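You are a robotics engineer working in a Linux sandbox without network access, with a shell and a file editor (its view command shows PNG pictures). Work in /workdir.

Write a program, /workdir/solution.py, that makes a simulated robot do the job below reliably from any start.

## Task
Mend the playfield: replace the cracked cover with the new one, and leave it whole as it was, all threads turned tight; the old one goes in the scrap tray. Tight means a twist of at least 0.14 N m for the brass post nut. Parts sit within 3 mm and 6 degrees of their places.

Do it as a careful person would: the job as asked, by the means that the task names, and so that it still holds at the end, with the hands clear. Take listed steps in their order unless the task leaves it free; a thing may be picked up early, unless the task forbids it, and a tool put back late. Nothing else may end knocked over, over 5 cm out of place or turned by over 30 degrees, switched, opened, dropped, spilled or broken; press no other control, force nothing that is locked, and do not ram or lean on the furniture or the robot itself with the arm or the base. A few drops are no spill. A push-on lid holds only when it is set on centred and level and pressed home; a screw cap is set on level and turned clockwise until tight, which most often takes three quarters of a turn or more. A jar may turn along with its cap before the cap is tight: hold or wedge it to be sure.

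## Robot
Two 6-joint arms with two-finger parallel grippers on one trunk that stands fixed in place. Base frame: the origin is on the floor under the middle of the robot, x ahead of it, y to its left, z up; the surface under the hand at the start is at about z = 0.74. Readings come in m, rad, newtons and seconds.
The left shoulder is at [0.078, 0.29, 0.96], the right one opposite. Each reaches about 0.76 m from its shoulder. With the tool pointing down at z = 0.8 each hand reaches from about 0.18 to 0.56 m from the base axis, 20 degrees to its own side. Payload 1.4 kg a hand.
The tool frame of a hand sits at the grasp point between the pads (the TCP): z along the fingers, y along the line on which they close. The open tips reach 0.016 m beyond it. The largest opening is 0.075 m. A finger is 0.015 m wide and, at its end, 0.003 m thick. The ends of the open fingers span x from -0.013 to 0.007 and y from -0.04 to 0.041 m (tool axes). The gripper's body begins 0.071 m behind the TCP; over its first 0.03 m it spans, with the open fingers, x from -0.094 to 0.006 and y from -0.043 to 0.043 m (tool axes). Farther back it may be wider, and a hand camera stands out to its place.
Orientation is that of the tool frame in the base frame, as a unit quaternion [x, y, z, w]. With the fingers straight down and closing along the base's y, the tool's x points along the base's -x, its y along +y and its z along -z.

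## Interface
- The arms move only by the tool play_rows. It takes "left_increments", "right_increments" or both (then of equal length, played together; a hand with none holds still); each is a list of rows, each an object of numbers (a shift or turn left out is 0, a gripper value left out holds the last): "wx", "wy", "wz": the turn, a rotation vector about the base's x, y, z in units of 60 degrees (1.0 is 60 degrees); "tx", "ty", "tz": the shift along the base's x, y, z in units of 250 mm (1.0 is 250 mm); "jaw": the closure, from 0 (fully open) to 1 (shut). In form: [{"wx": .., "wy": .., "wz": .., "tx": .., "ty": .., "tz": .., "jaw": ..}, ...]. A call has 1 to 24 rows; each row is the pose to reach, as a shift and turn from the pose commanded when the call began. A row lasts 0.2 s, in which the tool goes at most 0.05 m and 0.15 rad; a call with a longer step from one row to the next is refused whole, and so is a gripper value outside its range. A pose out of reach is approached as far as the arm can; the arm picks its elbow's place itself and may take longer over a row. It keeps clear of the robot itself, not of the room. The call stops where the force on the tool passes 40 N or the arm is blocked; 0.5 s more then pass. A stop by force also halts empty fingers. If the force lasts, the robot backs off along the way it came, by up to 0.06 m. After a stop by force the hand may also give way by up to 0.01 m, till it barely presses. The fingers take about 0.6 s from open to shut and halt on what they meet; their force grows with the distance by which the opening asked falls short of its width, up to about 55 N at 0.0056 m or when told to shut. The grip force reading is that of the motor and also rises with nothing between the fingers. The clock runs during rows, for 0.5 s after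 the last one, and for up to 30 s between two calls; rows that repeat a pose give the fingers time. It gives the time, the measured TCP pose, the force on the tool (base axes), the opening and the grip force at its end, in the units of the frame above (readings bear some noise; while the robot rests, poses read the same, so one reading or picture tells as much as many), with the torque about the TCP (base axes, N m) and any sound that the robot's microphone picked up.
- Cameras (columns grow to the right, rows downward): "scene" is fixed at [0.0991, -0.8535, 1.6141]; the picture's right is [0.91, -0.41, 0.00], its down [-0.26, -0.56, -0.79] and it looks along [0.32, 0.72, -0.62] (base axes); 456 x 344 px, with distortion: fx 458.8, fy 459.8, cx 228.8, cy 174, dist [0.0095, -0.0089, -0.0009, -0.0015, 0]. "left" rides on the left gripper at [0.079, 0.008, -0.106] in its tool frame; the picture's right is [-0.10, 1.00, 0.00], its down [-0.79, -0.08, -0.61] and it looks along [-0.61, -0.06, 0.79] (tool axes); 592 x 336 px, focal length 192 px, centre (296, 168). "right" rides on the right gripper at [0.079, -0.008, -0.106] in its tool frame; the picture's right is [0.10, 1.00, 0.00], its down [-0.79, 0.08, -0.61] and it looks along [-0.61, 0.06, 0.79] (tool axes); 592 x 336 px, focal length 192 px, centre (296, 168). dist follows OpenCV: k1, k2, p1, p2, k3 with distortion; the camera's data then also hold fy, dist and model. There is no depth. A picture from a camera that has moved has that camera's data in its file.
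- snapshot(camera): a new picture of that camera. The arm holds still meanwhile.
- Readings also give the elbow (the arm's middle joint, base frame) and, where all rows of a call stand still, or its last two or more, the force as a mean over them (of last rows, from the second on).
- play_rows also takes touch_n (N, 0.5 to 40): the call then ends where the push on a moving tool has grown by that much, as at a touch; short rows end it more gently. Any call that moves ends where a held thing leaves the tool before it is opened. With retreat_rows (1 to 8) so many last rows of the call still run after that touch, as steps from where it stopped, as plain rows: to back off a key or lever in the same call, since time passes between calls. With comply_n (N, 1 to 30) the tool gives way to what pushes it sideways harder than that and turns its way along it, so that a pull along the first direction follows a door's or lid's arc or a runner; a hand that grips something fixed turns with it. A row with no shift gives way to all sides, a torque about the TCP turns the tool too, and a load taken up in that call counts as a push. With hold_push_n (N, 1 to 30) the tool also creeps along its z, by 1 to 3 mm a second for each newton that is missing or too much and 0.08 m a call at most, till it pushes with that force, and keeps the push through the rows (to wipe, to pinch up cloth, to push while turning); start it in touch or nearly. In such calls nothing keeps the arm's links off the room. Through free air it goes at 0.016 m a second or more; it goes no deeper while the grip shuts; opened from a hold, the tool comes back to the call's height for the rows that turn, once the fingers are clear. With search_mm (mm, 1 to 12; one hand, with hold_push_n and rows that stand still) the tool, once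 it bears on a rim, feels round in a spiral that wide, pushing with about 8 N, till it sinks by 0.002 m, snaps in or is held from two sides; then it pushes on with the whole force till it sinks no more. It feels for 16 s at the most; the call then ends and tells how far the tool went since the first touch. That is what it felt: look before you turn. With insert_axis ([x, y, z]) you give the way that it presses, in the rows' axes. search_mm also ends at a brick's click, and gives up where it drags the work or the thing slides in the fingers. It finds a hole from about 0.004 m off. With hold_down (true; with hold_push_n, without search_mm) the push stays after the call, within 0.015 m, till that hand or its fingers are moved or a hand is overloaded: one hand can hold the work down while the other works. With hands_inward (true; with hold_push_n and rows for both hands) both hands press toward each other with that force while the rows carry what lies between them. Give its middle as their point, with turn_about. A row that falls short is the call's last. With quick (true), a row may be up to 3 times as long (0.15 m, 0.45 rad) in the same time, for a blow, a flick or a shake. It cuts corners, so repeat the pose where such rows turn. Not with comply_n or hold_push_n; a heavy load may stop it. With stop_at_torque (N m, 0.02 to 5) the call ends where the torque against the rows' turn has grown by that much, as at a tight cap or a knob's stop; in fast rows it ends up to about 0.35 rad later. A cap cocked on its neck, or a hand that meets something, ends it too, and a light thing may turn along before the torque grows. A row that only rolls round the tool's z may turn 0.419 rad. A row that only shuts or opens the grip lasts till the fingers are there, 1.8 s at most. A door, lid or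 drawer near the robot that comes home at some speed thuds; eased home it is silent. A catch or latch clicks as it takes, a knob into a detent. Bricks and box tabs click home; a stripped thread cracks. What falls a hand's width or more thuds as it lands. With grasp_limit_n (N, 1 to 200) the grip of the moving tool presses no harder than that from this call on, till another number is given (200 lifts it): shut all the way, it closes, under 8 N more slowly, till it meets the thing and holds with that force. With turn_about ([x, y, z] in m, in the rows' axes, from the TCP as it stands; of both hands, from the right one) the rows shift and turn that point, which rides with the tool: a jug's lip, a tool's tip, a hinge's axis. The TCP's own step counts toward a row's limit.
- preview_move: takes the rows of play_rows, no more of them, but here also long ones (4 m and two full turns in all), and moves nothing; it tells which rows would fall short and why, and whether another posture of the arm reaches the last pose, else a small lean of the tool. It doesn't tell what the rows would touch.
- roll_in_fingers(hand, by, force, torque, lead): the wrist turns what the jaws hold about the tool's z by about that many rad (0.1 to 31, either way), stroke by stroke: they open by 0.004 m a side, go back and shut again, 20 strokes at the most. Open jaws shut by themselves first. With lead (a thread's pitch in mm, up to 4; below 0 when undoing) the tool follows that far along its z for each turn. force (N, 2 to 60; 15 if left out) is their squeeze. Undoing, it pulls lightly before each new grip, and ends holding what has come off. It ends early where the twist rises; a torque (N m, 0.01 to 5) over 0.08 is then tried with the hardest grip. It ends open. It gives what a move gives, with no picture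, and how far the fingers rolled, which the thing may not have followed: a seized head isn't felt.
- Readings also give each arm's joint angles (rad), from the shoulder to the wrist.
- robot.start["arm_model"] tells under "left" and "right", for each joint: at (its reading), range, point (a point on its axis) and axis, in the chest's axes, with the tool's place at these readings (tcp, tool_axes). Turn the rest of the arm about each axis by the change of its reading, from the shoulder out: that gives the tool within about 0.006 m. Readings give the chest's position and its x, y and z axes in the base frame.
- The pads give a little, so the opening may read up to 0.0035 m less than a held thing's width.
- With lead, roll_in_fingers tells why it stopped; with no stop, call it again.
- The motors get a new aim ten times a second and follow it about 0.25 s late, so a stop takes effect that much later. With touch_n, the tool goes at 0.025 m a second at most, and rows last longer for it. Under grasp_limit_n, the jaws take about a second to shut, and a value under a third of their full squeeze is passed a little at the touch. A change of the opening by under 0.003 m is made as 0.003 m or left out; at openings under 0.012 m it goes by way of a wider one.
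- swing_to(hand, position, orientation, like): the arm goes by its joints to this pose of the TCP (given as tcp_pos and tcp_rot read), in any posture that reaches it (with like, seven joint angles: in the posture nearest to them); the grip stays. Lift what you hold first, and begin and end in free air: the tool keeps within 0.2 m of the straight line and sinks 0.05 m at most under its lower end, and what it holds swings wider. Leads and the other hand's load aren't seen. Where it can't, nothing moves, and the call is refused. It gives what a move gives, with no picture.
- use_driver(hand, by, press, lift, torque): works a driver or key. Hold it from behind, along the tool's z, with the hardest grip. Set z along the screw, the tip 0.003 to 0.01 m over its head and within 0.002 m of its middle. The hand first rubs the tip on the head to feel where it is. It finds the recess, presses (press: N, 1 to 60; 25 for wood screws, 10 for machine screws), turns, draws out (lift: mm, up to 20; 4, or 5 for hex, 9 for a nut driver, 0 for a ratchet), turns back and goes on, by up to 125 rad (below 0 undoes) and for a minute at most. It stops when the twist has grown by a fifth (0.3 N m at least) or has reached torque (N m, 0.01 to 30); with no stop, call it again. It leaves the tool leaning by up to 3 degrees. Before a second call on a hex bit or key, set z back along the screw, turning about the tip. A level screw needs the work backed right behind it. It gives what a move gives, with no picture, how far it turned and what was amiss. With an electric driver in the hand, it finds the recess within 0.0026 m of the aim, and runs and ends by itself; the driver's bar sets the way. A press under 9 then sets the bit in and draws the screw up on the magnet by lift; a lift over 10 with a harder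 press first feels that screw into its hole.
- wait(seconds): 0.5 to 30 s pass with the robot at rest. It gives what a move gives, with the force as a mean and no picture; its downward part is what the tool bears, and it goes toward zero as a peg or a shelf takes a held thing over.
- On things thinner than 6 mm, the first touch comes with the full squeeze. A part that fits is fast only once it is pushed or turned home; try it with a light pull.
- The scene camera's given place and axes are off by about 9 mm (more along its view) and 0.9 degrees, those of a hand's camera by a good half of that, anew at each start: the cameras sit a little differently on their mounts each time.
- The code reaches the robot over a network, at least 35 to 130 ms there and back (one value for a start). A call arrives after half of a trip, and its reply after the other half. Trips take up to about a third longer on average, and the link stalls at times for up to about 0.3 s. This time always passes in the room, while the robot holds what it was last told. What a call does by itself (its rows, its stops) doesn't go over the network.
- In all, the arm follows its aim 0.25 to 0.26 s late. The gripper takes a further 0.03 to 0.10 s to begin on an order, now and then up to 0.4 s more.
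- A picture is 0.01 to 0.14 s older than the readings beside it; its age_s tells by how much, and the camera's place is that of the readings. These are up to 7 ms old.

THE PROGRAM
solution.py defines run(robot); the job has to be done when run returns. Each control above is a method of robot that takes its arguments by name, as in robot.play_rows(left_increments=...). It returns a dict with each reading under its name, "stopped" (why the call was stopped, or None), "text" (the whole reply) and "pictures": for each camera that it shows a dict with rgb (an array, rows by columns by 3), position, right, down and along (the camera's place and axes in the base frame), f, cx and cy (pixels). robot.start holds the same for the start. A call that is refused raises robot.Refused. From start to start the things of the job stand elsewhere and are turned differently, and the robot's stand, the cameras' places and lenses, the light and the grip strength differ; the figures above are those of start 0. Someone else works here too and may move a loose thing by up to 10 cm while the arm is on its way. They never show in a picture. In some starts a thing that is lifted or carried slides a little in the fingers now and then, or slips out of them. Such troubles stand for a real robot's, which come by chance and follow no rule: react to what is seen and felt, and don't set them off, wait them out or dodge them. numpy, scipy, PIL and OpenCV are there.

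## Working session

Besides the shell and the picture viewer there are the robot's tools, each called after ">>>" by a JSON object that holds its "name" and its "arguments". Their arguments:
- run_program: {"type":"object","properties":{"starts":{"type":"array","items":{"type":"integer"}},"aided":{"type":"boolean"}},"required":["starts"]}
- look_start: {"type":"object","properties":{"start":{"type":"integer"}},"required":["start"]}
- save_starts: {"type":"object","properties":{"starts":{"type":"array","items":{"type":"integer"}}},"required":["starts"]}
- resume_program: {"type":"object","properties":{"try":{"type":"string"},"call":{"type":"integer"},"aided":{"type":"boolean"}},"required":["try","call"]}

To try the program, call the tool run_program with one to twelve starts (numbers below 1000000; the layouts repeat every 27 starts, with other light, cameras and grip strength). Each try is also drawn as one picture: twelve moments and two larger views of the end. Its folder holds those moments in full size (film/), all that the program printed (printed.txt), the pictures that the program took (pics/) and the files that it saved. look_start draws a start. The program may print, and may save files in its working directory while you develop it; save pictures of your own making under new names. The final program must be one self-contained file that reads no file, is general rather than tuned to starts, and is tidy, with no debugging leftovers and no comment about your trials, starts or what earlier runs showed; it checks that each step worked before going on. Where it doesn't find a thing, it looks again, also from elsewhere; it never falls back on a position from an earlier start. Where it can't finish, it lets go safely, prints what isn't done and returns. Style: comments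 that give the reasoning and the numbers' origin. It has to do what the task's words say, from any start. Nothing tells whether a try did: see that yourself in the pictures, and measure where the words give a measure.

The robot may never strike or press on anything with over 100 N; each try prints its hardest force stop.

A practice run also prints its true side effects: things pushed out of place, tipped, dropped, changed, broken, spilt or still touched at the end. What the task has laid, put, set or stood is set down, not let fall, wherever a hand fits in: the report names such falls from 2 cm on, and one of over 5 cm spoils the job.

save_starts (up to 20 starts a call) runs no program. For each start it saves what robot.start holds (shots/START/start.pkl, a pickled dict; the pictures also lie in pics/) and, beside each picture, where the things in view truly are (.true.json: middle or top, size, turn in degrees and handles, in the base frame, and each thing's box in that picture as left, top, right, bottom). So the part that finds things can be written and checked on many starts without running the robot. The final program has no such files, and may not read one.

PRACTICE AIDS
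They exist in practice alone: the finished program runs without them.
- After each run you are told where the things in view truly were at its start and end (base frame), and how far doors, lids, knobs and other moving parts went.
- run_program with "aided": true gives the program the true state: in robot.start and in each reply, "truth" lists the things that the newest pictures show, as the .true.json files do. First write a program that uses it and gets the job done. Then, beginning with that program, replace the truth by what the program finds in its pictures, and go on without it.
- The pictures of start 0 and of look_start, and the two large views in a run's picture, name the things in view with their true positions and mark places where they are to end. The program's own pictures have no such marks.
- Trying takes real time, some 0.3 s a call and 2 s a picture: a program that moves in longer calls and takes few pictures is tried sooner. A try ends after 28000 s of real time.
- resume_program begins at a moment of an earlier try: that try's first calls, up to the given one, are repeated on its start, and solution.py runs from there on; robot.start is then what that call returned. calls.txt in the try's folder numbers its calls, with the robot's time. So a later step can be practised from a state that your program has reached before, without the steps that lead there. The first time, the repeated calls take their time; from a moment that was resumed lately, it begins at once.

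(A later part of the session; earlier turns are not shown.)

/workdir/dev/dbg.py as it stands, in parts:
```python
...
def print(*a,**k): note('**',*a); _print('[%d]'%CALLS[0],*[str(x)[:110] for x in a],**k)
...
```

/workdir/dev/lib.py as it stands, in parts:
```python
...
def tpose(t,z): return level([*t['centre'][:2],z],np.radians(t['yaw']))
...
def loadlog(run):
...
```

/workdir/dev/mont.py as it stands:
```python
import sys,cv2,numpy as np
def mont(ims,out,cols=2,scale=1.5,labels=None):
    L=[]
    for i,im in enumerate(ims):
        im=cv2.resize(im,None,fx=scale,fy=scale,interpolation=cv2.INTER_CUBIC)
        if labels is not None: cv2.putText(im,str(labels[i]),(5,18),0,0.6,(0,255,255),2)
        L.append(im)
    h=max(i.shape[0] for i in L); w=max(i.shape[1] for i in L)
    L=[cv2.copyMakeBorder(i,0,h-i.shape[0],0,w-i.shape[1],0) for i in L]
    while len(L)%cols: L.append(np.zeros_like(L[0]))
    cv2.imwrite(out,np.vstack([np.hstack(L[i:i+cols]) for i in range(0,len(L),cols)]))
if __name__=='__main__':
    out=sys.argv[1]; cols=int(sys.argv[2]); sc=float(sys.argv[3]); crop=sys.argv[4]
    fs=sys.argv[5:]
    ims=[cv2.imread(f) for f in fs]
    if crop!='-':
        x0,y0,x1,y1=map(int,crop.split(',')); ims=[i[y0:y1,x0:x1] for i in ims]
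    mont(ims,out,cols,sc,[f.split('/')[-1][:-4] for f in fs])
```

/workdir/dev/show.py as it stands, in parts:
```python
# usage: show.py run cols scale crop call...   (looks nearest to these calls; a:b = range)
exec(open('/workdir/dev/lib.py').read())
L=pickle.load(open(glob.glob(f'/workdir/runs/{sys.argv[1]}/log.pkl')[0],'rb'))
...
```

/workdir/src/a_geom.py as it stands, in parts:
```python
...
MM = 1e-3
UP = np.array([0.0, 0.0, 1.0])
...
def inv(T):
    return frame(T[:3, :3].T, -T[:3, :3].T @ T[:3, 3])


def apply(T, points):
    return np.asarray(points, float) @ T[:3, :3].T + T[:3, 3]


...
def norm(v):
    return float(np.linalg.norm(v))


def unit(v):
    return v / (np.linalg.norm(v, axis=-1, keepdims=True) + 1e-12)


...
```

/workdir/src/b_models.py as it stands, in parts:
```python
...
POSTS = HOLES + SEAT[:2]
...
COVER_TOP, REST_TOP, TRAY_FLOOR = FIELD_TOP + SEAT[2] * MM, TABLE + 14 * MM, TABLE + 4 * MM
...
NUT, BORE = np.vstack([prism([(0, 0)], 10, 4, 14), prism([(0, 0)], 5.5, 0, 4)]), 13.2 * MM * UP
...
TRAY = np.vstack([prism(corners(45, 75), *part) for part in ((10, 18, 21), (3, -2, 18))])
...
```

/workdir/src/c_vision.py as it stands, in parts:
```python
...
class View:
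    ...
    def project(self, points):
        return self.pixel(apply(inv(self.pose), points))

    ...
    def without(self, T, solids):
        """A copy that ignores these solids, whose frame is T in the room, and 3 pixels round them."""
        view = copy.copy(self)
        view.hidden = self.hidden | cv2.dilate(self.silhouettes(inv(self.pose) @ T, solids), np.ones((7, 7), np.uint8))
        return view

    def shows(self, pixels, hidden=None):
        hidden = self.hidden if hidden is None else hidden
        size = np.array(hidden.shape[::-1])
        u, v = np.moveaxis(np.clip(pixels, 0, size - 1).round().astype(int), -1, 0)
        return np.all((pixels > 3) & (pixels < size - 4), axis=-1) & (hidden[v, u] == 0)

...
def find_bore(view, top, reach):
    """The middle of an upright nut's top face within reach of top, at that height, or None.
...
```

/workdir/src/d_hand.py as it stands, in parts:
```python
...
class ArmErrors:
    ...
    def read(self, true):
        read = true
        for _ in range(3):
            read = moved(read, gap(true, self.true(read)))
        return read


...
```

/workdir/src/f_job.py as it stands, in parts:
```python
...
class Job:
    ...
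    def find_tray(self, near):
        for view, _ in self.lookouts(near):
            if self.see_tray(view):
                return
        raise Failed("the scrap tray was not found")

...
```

```bash
cd /workdir && cut -c1-210 runs/014_start7/trace.txt | head -95
```

```text
[0 t0] >> survey
[0 t0]    calibrate True [-5.8 -2.5 10.1]
[0 t0]    calibrate True [ 0.2 -2.7 -4.3]
[0 t0] >> find_parts
[3 t7]    tray (array([200.,  -1., -20.]), 1)
[6 t14]    find_cover [-181.  -97.   -7.] tilt 1
[6 t14] >> take_nut_off 2
[6 t14]    wrench [  10.  -125.7   74.3]
[12 t26]    look_over 0.3mm
[14 t27]    approach [ 0.9 -1.3 -1.8]
[47 t125]    pulls 11 [np.float64(1.3), np.float64(1.0), np.float64(0.8), np.float64(11.7)] 1.400
[52 t134]    lay [-72. -66.   0.] tilt 0
[53 t134]    park_nut True
[53 t134] >> take_nut_off 0
[53 t134]    wrench [  10.  -113.8   86.2]
[59 t145]    look_over 0.2mm
[61 t147]    approach [-0.4 -0.8 -1.4]
[94 t244]    pulls 11 [np.float64(1.1), np.float64(1.2), np.float64(1.2), np.float64(10.7)] 1.400
[99 t252]    lay [-96.  45.   0.] tilt 0
[100 t252]    park_nut True
[100 t252] >> scrap_old_cover
[103 t260]    tray (array([200.,  -2., -20.]), 0)
[106 t267]    find_cover [-35.   6.  31.] tilt 0
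[112 t273]    approach [  1.5  -1.  -37.5] [ -0.8   0.9 -16.4] [1.  0.1 0.6]
[114 t277] !! play_rows ['stopped in row 5 (left hand): the held thing left the tool; the commanded pose is now the measured one']
[114 t277] ** Trying again: the left arm stopped: stopped in row 5 (left hand): the held thing left the tool; the commanded pose is now the measured one
[116 t279] >> scrap_old_cover
[118 t283]    held False [-2.2 -8.7 13.2] [116.6 -99.3 -36.8]
[118 t283]    tray (array([177., -31., -20.]), 53)
[120 t289]   (no anchor)
[123 t293]    lay [173. -36. -17.] tilt 0
[123 t293] >> scrap_old_cover
[126 t301]    tray (array([193., -18., -20.]), 2)
[137 t335]    find_cover [-34.   6.  31.] tilt 1
[143 t345]    approach [  1.1  -0.2 -41.8] [  0.6   0.5 -12.4] [-0.5  1.  -0.9]
[146 t348]    held True [-2.5 -9.  12.3] [ 119.8 -102.3  -32.8]
[146 t348]    take_cover left lean 30 held [-2.5 -9.  12.3] w 0.044
[148 t353]    held True [-2.5 -9.  12.3] [ 119.7 -102.3  -32.8]
[148 t353]    tray (array([191., -29., -20.]), 1)
[153 t359]    lay [197. -29. -17.] tilt 0
[153 t359] >> scrap_old_cover
[156 t367]    tray (array([193., -18., -20.]), 1)
[158 t368]    find_cover [201. -29. -18.] tilt 1
[158 t368] >> fit_new_cover
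[161 t376]    find_cover [-180.  -96.   -9.] tilt 1
[167 t381]    approach [ -1.1   1.3 -39.8] [ -0.2  -0.5 -14. ] [-0.1 -0.5  0.1]
[170 t385]    held True [-3.  -9.   9.2] [ 132.3 -111.9  -11.6]
[170 t385]    take_cover left lean 10 held [-3.  -9.   9.2] w 0.044
[172 t389]    held True [-3.  -9.   9.1] [ 132.3 -112.   -11.9]
[174 t390]    held True [-3.  -9.   9.2] [ 132.3 -111.9  -11.8]
[174 t390]    approach [-0.4 -1.1 -3.8] [-0.7  0.5 -0.2]
[176 t393]    held True [-3.  -9.   9.2] [ 132.3 -111.9  -11.7]
[178 t395] >> fit_new_cover
[180 t397]    find_cover [-35.   5.  32.] tilt 0
[180 t397] >> put_nut_on 0
[180 t397]    wrench [  10.  -113.8   86.2]
[186 t412]    look_over None
[188 t416]    find_nut [-96.  46.   0.] tilt 0
[194 t420]    approach [ -0.8   0.7 -35.6] [  1.1  -0.  -13.9] [ 0.1  0.1 -0.8]
[196 t421]    take_nut left [ 5.6 10. ] held [ 2.3  0.  20.2] w 0.019
[200 t426]    approach [-0.6 -1.4 -1. ] [ 0.2 -0.5 -0.2]
[203 t433]    pulls 1 [np.float64(1.1)] 0
[203 t433]    catches True
[228 t527]    look_over 0.4mm
[232 t529]    approach [ 0.6  0.4 -2.1] [ 0.7  0.3 -0.6]
[239 t536]    drag 0.050 w 0.034
[248 t547]    drag 0.222 w 0.019
[250 t549] >> put_nut_on 2
[250 t549]    wrench [  10.  -125.7   74.3]
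[256 t562]    look_over None
[258 t566]    find_nut [-70. -63.   0.] tilt 0
[264 t570]    approach [  0.3  -0.1 -35.1] [  1.   -0.8 -15.6] [-1.  -0.1  0.4]
[266 t571]    take_nut left [-20.2  10. ] held [ 0.5  0.  19.6] w 0.019
[268 t575]    approach [-1.   0.  -0.7]
[271 t582]    pulls 1 [np.float64(1.2)] 0
[271 t582]    catches True
[273 t589] !! play_rows ['stopped in row 4 (left hand): the held thing left the tool; the commanded pose is now the measured one']
[273 t589] ** Trying again: the left arm stopped: stopped in row 4 (left hand): the held thing left the tool; the commanded pose is now the measured one
[275 t591] >> put_nut_on 2
[275 t591]    wrench [  10.  -125.7   74.3]
[281 t604]    look_over None
[283 t608]    find_nut [-32. -23.  32.] tilt 0
[289 t615]    approach [ -0.6   0.6 -35.2] [  1.2  -0.8 -14.4] [-0.8  0.1 -0.7]
[291 t617]    take_nut left [ 8.2 10. ] held [ 1.4  0.  19.7] w 0.018
[293 t620]    approach [-0.3 -1.1  0.6]
[297 t628]    pulls 1 [np.float64(10.7)] 0
[297 t628]    catches False
[300 t634]    approach [-0.7 -0.7 -0.8]
[304 t642]    pulls 1 [np.float64(5.3)] 0
[304 t642]    catches True
[306 t651] ** Trying again: the fingers lost the nut on its stud
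[308 t654] >> put_nut_on 2
[308 t654]    wrench [  10.  -125.7   74.3]
[314 t662]    look_over None
[322 t673]    find_nut [  1. -69.   0.] tilt 0
```

```bash
cd /workdir && cat > dev/moves.py <<'E'
# where loose things truly were, whenever that changes
exec(open('/workdir/dev/lib.py').read())
for run in sys.argv[2:]:
    L=loadlog(run); last={}
    for l in L:
        for name in sys.argv[1].split(','):
            cur=sorted([(*(apply(inv(l['field'])@l['W'],t['centre'])/MM).round().astype(int).tolist(),int(t['yaw']),int(t['tilt'])) for t in l['truth'] or [] if name in t['name'] and 'centre' in t])
            key=[c[:3]+c[4:] for c in cur]
            if cur and (name not in last or any(all(np.abs(np.subtract(k,o)).max()>2 for o in last[name]) for k in key)):
                print(run[4:],l['call'],name,cur,'tcp',(apply(inv(l['field']),l['tool'][:3,3])/MM).round())
                last[name]=key
E
python3 dev/moves.py 'scrap tray,cracked' 014_start7 014_start0 | cut -c1-120; python3 dev/moves.py 'post nut' 014_start7 | tail -12| cut -c1-140
```

```text
start7 3 scrap tray [(200, -2, -12, -78, 0)] tcp [201.  -3. 116.]
start7 3 cracked [(-35, 6, 30, -78, 0)] tcp [201.  -3. 116.]
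start7 126 scrap tray [(194, -20, -12, -78, 0)] tcp [182. -31. 118.]
start7 146 cracked [(-34, 5, 45, -78, 0)] tcp [-42.  -4.  55.]
start7 148 cracked [(197, -21, 33, -77, 1)] tcp [190. -29.  43.]
start7 150 cracked [(193, -31, -9, -77, 1)] tcp [186. -38.   0.]
start7 156 cracked [(201, -31, -19, -77, 0)] tcp [194. -30. 113.]
start0 3 scrap tray [(200, -2, -12, -78, 0)] tcp [190.   2. 117.]
start0 3 cracked [(-35, 6, 30, -78, 0)] tcp [190.   2. 117.]
start0 131 cracked [(-35, 6, 45, -78, 0)] tcp [-43.  -3.  55.]
start0 133 cracked [(204, -5, 34, -78, 0)] tcp [197. -12.  45.]
start0 135 cracked [(203, -3, -5, -78, 0)] tcp [197. -11.   6.]
start0 140 scrap tray [(196, 4, -12, -78, 0)] tcp [197.  -4. 116.]
start0 140 cracked [(197, 3, -19, -76, 0)] tcp [197.  -4. 116.]
start7 3 post nut [(-52, 60, 39, -78, 0), (-17, -49, 39, -78, 0)] tcp [201.  -3. 116.]
start7 49 post nut [(-73, -66, 20, -141, 0), (-52, 60, 39, -78, 0)] tcp [-74. -69.  34.]
start7 53 post nut [(-71, -64, 8, -142, 0), (-52, 60, 39, -78, 0)] tcp [-72. -68.  51.]
start7 96 post nut [(-95, 46, 21, -126, 1), (-71, -64, 8, -142, 0)] tcp [-95.  45.  33.]
start7 100 post nut [(-95, 44, 8, -126, 0), (-71, -64, 8, -142, 0)] tcp [-96.  43.  49.]
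start7 198 post nut [(-71, -64, 8, -142, 0), (-52, 60, 56, -46, 0)] tcp [-53.  61.  68.]
start7 226 post nut [(-71, -64, 8, -142, 0), (-52, 60, 39, -52, 0)] tcp [-56.  59.  78.]
start7 268 post nut [(-52, 60, 39, -60, 0), (-13, -50, 58, -47, 0)] tcp [-14. -48.  67.]
start7 277 post nut [(-52, 60, 39, -60, 0), (-32, -23, 39, 145, 180)] tcp [-19. -46.  80.]
start7 293 post nut [(-52, 60, 39, -60, 0), (-18, -49, 54, -150, 180)] tcp [-16. -48.  66.]
start7 310 post nut [(-52, 60, 39, -60, 0), (3, -70, 8, -81, 0)] tcp [-19. -47.  83.]
```

```bash
cd /workdir && cat > dev/t9.py <<'E'
exec(open('/workdir/dev/lib.py').read())
for run in sys.argv[1:]:
    L=loadlog(run)
    for k,l in enumerate(L):
        held=l['held'] if l['held'] is not None else (L[k+1]['held'] if k+1<len(L) and l['w']<.023 else None)
        if held is None or l['w']>.023 or not l['nuts']: continue
        c,tilt,yaw=min(l['nuts'],key=lambda n:norm(n[0]-l['tool'][:3,3]))
        foot=c-7*MM*UP; est=(l['tool']@held)[:3,3]
        b=find_bore(l['view'],est+BORE,8*MM)
        fw=unit(np.cross(l['tool'][:3,1],UP)); A=np.array([fw,np.cross(UP,fw),UP])
        print(run[4:],l['call'],l['tag'][:8],'true-est',A@(foot-est)/MM,'tilt',tilt,'bore-est',b is not None and (A@(b-BORE-est)/MM)[:2],'w %.1f'%(l['w']/MM),'n',l['n'])
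E
python3 dev/t9.py 014_start0 014_start10 014_start7; sed -n 112,118p runs/014_start7/calls.txt | cut -c1-200; grep -A22 "put_nut_on 2" runs/014_start10/trace.txt | head -48 | cut -c1-150
```

```text
start0 49 take_nut true-est [ 1.1 -0.1  3.3] tilt 0 bore-est [ 3.  -0.2] w 18.8 n 229
start0 111 take_nut true-est [ 0.7 -0.9 -0.4] tilt 1 bore-est [-0.7  0. ] w 18.7 n 201
start0 180 put_nut_ true-est [-1.8 -0.9  1. ] tilt 0 bore-est [-0.  -0.1] w 19.0 n 184
start0 182 put_nut_ true-est [-2.5 -0.3  1.3] tilt 0 bore-est [ 0. -0.] w 19.0 n 234
start0 184 put_nut_ true-est [-2.7 -0.1  0.6] tilt 0 bore-est [ 0.1 -0.1] w 19.0 n 234
start0 260 put_nut_ true-est [-0.6  0.7  1. ] tilt 0 bore-est [ 0.  -0.1] w 18.6 n 209
start0 262 put_nut_ true-est [-2.6  0.6  1.4] tilt 0 bore-est [ 0.  -0.5] w 18.6 n 305
start0 264 put_nut_ true-est [-1.9  0.5  1.5] tilt 0 bore-est [0. 0.] w 18.6 n 306
start10 51 take_nut true-est [2.8 1.5 0.5] tilt 0 bore-est [ 3.3 -0. ] w 18.9 n 138
start10 116 take_nut true-est [ 1.4 -1.4 -1.2] tilt 0 bore-est [-1.   0.1] w 18.6 n 253
start10 193 put_nut_ true-est [-1.7 -0.2  1. ] tilt 0 bore-est [ 0.  -0.1] w 18.6 n 144
start10 195 put_nut_ true-est [-2.6 -0.5  0.8] tilt 0 bore-est [-0. -0.] w 18.6 n 150
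start10 269 put_nut_ true-est [-0.5  1.2  1. ] tilt 0 bore-est [-0.   0.1] w 18.9 n 103
start10 271 put_nut_ true-est [-3.7  0.5  3.4] tilt 1 bore-est [-0.8 -0.2] w 18.9 n 281
start10 273 put_nut_ true-est [-3.8  0.5  3. ] tilt 1 bore-est [-0.8 -0.3] w 18.9 n 280
start10 275 put_nut_ true-est [-4.5 -0.3  3. ] tilt 1 bore-est [-0.8  0.1] w 18.9 n 283
start10 277 put_nut_ true-est [-4.6  0.2  2.5] tilt 1 bore-est [-0.7 -0.2] w 18.9 n 277
start10 300 put_nut_ true-est [ 0.4 -0.4 -0. ] tilt 180 bore-est [ 0. -0.] w 18.6 n 388
start10 302 put_nut_ true-est [-0.4  0.   0.1] tilt 180 bore-est [ 0.  -0.1] w 18.6 n 277
start10 304 put_nut_ true-est [ 0.1  0.1 -0.3] tilt 180 bore-est [ 0.  -0.1] w 18.6 n 280
start10 311 put_nut_ true-est [ 2.6  0.4 -2.4] tilt 179 bore-est [-4.6  6.6] w 18.6 n 280
start10 318 put_nut_ true-est [-3.2  0.3  0.2] tilt 165 bore-est [-7.4  5.9] w 18.6 n 280
start10 342 put_nut_ true-est [0.3 0.3 0. ] tilt 0 bore-est [0.  0.1] w 18.6 n 383
start10 344 put_nut_ true-est [-0.2  0.5 -1.3] tilt 0 bore-est [-1.7  0.1] w 18.6 n 279
start7 49 take_nut true-est [ 2.2  1.  -0.6] tilt 0 bore-est [ 1.8 -0.1] w 19.0 n 158
start7 96 take_nut true-est [-0.1 -0.3  1.7] tilt 1 bore-est [ 2.1 -0.1] w 18.7 n 248
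start7 118 scrap_ol true-est [-15.8 280.7 -31.5] tilt 0 bore-est False w 0.0 n 205
start7 120 scrap_ol true-est [-202.9 -138.1    3.1] tilt 0 bore-est False w 0.0 n 0
start7 196 put_nut_ true-est [-1.3 -0.6  1. ] tilt 0 bore-est [ 0. -0.] w 18.7 n 231
start7 198 put_nut_ true-est [-2.3  0.6  1. ] tilt 0 bore-est [ 0.  -0.1] w 18.7 n 137
start7 200 put_nut_ true-est [-2.4  0.7  0.8] tilt 0 bore-est [ 0.  -0.2] w 18.7 n 136
start7 266 put_nut_ true-est [-1.6  0.6  2. ] tilt 0 bore-est [ 0.  -0.2] w 19.0 n 130
start7 268 put_nut_ true-est [-4.5  0.8  3.3] tilt 0 bore-est [-0.1 -0.4] w 19.0 n 274
start7 291 put_nut_ true-est [-0.8 -0.5 -0. ] tilt 180 bore-est [ 0.  -0.1] w 18.4 n 380
start7 293 put_nut_ true-est [-0.7  1.1  0.6] tilt 180 bore-est [-0.  -0.1] w 18.4 n 270
start7 300 put_nut_ true-est [1.9 1.2 0.2] tilt 180 bore-est [ 2.9 -0.3] w 18.4 n 268
112 272.8 s snapshot
113 275.0 s play_rows
114 276.6 s play_rows
115 277.3 s play_rows
116 278.6 s play_rows
117 283.4 s play_rows
118 283.5 s snapshot
[253 t552] >> put_nut_on 2
[253 t552]    wrench [  10.  -123.4   76.6]
[259 t564]    look_over None
[261 t568]    find_nut [-71. -63.   0.] tilt 0
[267 t573]    approach [  0.1  -0.2 -36.1] [  0.9  -0.7 -14.9] [-0.1 -0.6 -1. ]
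[269 t575]    take_nut left [-18.5  10. ] held [ 1.2  0.  20.7] w 0.019
[277 t583]    approach [-1.3 -1.4  0.4] [1.6 0.6 2. ] [-1.6  1.8 -2. ] [ 1.6 -1.2  1.5]
[280 t590]    pulls 1 [np.float64(0.9)] 0
[280 t590]    catches True
[282 t599] ** Trying again: the fingers lost the nut on its stud
[284 t601] >> put_nut_on 2
[284 t601]    wrench [  10.  -123.4   76.6]
[290 t610]    look_over None
[292 t614]    find_nut [-34. -26.  32.] tilt 0
[298 t622]    approach [  0.6  -0.7 -32.9] [  0.7   0.1 -18.4] [-0.4  0.5  0.2]
[300 t624]    take_nut left [24.9 10. ] held [ 1.9  0.  19.3] w 0.019
[304 t628]    approach [-0.3 -2.2  2.1] [0.9 0.3 0.7]
[308 t636]    pulls 1 [np.float64(9.2)] 0
[308 t636]    catches False
[311 t643]    approach [-0.7 -0.4  0.6]
[315 t651]    pulls 1 [np.float64(7.2)] 0
[315 t651]    catches False
[318 t658]    approach [-0.9  0.1  1.2]
[321 t665]    pulls 1 [np.float64(1.0)] 0
[321 t665]    catches True
[323 t672] !! play_rows ['stopped in row 3 (left hand): the held thing left the tool; the commanded pose is now the measured one']
[323 t672] ** Trying again: the left arm stopped: stopped in row 3 (left hand): the held thing left the tool; the commanded pose is now the measured o
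[325 t674] >> put_nut_on 2
[325 t674]    wrench [  10.  -123.4   76.6]
[332 t689]    look_over None
[334 t693]    find_nut [-40. -30.  32.] tilt 0
[340 t699]    approach [ -0.1   1.8 -35.2] [  1.3   0.1 -16.1] [-0.3 -1.6  1.1]
[342 t701]    take_nut left [40.2 10. ] held [ 2.6  0.  18.5] w 0.019
[344 t703]    approach [-0.6 -0.9  0.7]
[347 t710]    pulls 1 [np.float64(1.2)] 0
[347 t710]    catches True
[372 t806]    look_over 0.0mm
[374 t808]    approach [ 0.7 -0.3 -1.2]
[381 t815]    drag 0.040 w 0.034
[390 t826]    drag 0.208 w 0.019
```

```bash
cd /workdir && cat > dev/nutpics.py <<'E'
# usage: nutpics.py run:call[-call] ...  crops round every loose nut
exec(open('/workdir/dev/lib.py').read())
ims=[];lab=[];C={}
for a in sys.argv[1:]:
    run,c=a.split(':'); lo,hi=(list(map(int,c.split('-')))*2)[:2] if '-' not in c else map(int,c.split('-'))
    L=C.setdefault(run,loadlog(run))
    for l in L:
        if not lo<=l['call']<=hi: continue
        v=l['view']
        for c,tilt,yaw in l['nuts']:
            f=apply(inv(l['field']),c)/MM
            if min(norm(f[:2]-POSTS[k]) for k in (0,2))<3 or not v.shows(v.project(c)): continue
            p=v.project(c); r=.022/apply(inv(v.pose),c)[2]*v.focal[0]
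            M=np.array([[60/r,0,60-p[0]*60/r],[0,60/r,60-p[1]*60/r]])
            ims.append(cv2.warpAffine(l['rgb'][...,::-1],M,(120,120),flags=cv2.INTER_CUBIC)); lab.append('%d/%d'%(l['call'],tilt))
mont(ims[:40],'/workdir/v/a.png',10,1.15,lab[:40]); print(len(ims))
E
python3 dev/nutpics.py 014_start7:277-289 014_start7:310-332 014_start10:286-298 014_start10:334-340
```

```text
28
```

View /workdir/v/a.png

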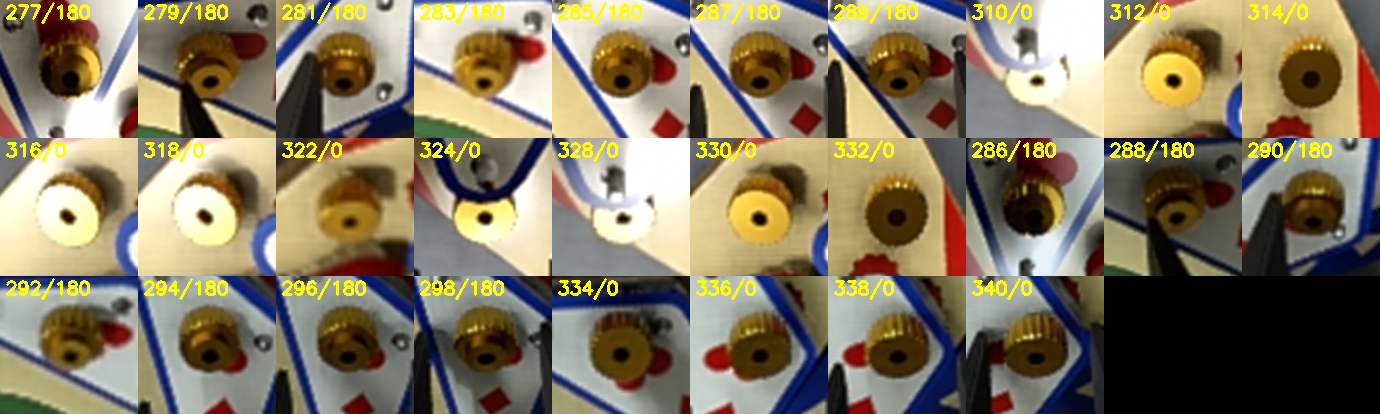

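```bash
cd /workdir && cat > dev/t10.py <<'E'
exec(open('/workdir/dev/lib.py').read())
ims=[]
for run in sys.argv[1:]:
    L=loadlog(run)
    for l in L:
        if l['tag']!='scrap_old_cover' or l['held'] is None or l['w']<.03 or apply(inv(l['field']),l['tool'][:3,3])[0]<.12: continue
        t=[t for t in l['truth'] if t['name']=='scrap tray'][0]; T=l['W']@tpose(t,TRAY_FLOOR)
        v=l['view'].without(l['tool']@l['held'],[l['shape']]); f=find_tray(v)
        print(run,l['call'],l['n'],f is not None and (inv(T)@f)[:2,3]/MM)
        im=l['rgb'][...,::-1].copy(); im[v.hidden>0]//=2
        for P,col in ((T,(0,255,0)),(f,(255,0,255))):
            if P is not None: cv2.polylines(im,[cv2.convexHull(v.project(apply(P,TRAY)).round().astype(np.int32))],True,col,1)
        ims.append(im[:260,120:480])
mont(ims,'/workdir/v/a.png',3,1.2)
E
python3 dev/t10.py 014_start0 014_start7 014_start10
```

```text
014_start0 133 203 [-2.1  1.5]
014_start0 135 167 [0.6 0.7]
014_start7 148 202 [-2.1 -8.8]
014_start7 150 140 [-30.1  -6.3]
014_start10 138 189 [-10.    3.5]
014_start10 140 85 False
```

View /workdir/v/a.png

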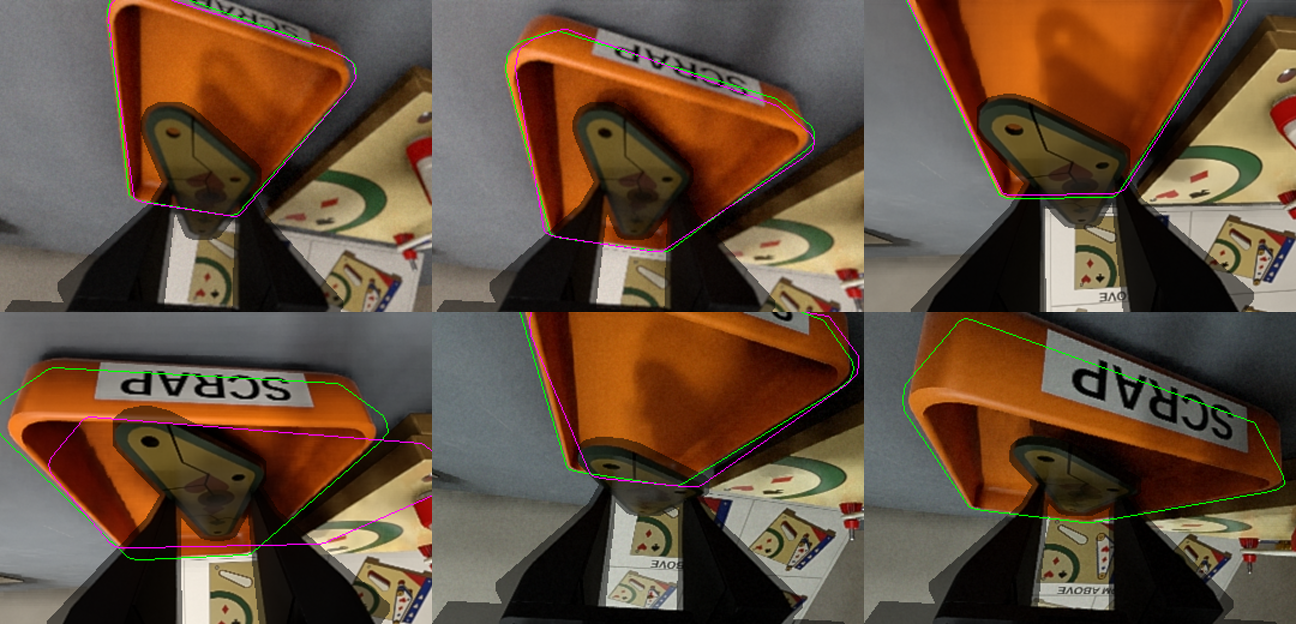

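```bash
cd /workdir; wc -l src/* dev/*; ls runs | tail -20
```

```text
   152 src/a_geom.py
   188 src/b_models.py
   295 src/c_vision.py
   248 src/d_hand.py
   161 src/e_wrench.py
   444 src/f_job.py
     0 dev/TC.pkl
    85 dev/base.py
    95 dev/dbg.py
    13 dev/e1.py
    16 dev/e2.py
    16 dev/e3.py
    14 dev/e4.py
    34 dev/e5.py
    24 dev/e6.py
    24 dev/e7.py
    15 dev/e8.py
    19 dev/e9.py
    29 dev/lib.py
     4 dev/main.py
    49 dev/models0.py
    18 dev/mont.py
    11 dev/moves.py
    16 dev/nutpics.py
    12 dev/r1.py
    23 dev/r2.py
    10 dev/s1.py
    11 dev/show.py
    14 dev/t1.py
    14 dev/t10.py
    20 dev/t2.py
    10 dev/t3.py
    16 dev/t4.py
    30 dev/t5.py
    12 dev/t6.py
    27 dev/t7.py
    12 dev/t8.py
    11 dev/t9.py
   113 dev/track.py
    26 dev/vis0.py
  2331 total
002_start1
004_start0
005_start0
006_start0
007_start0
008_start0
009_start0
010_start0
011_start0
011_start1
011_start10
011_start13
011_start24
011_start3
012_start0
013_start0
013_start10
014_start0
014_start10
014_start7
```

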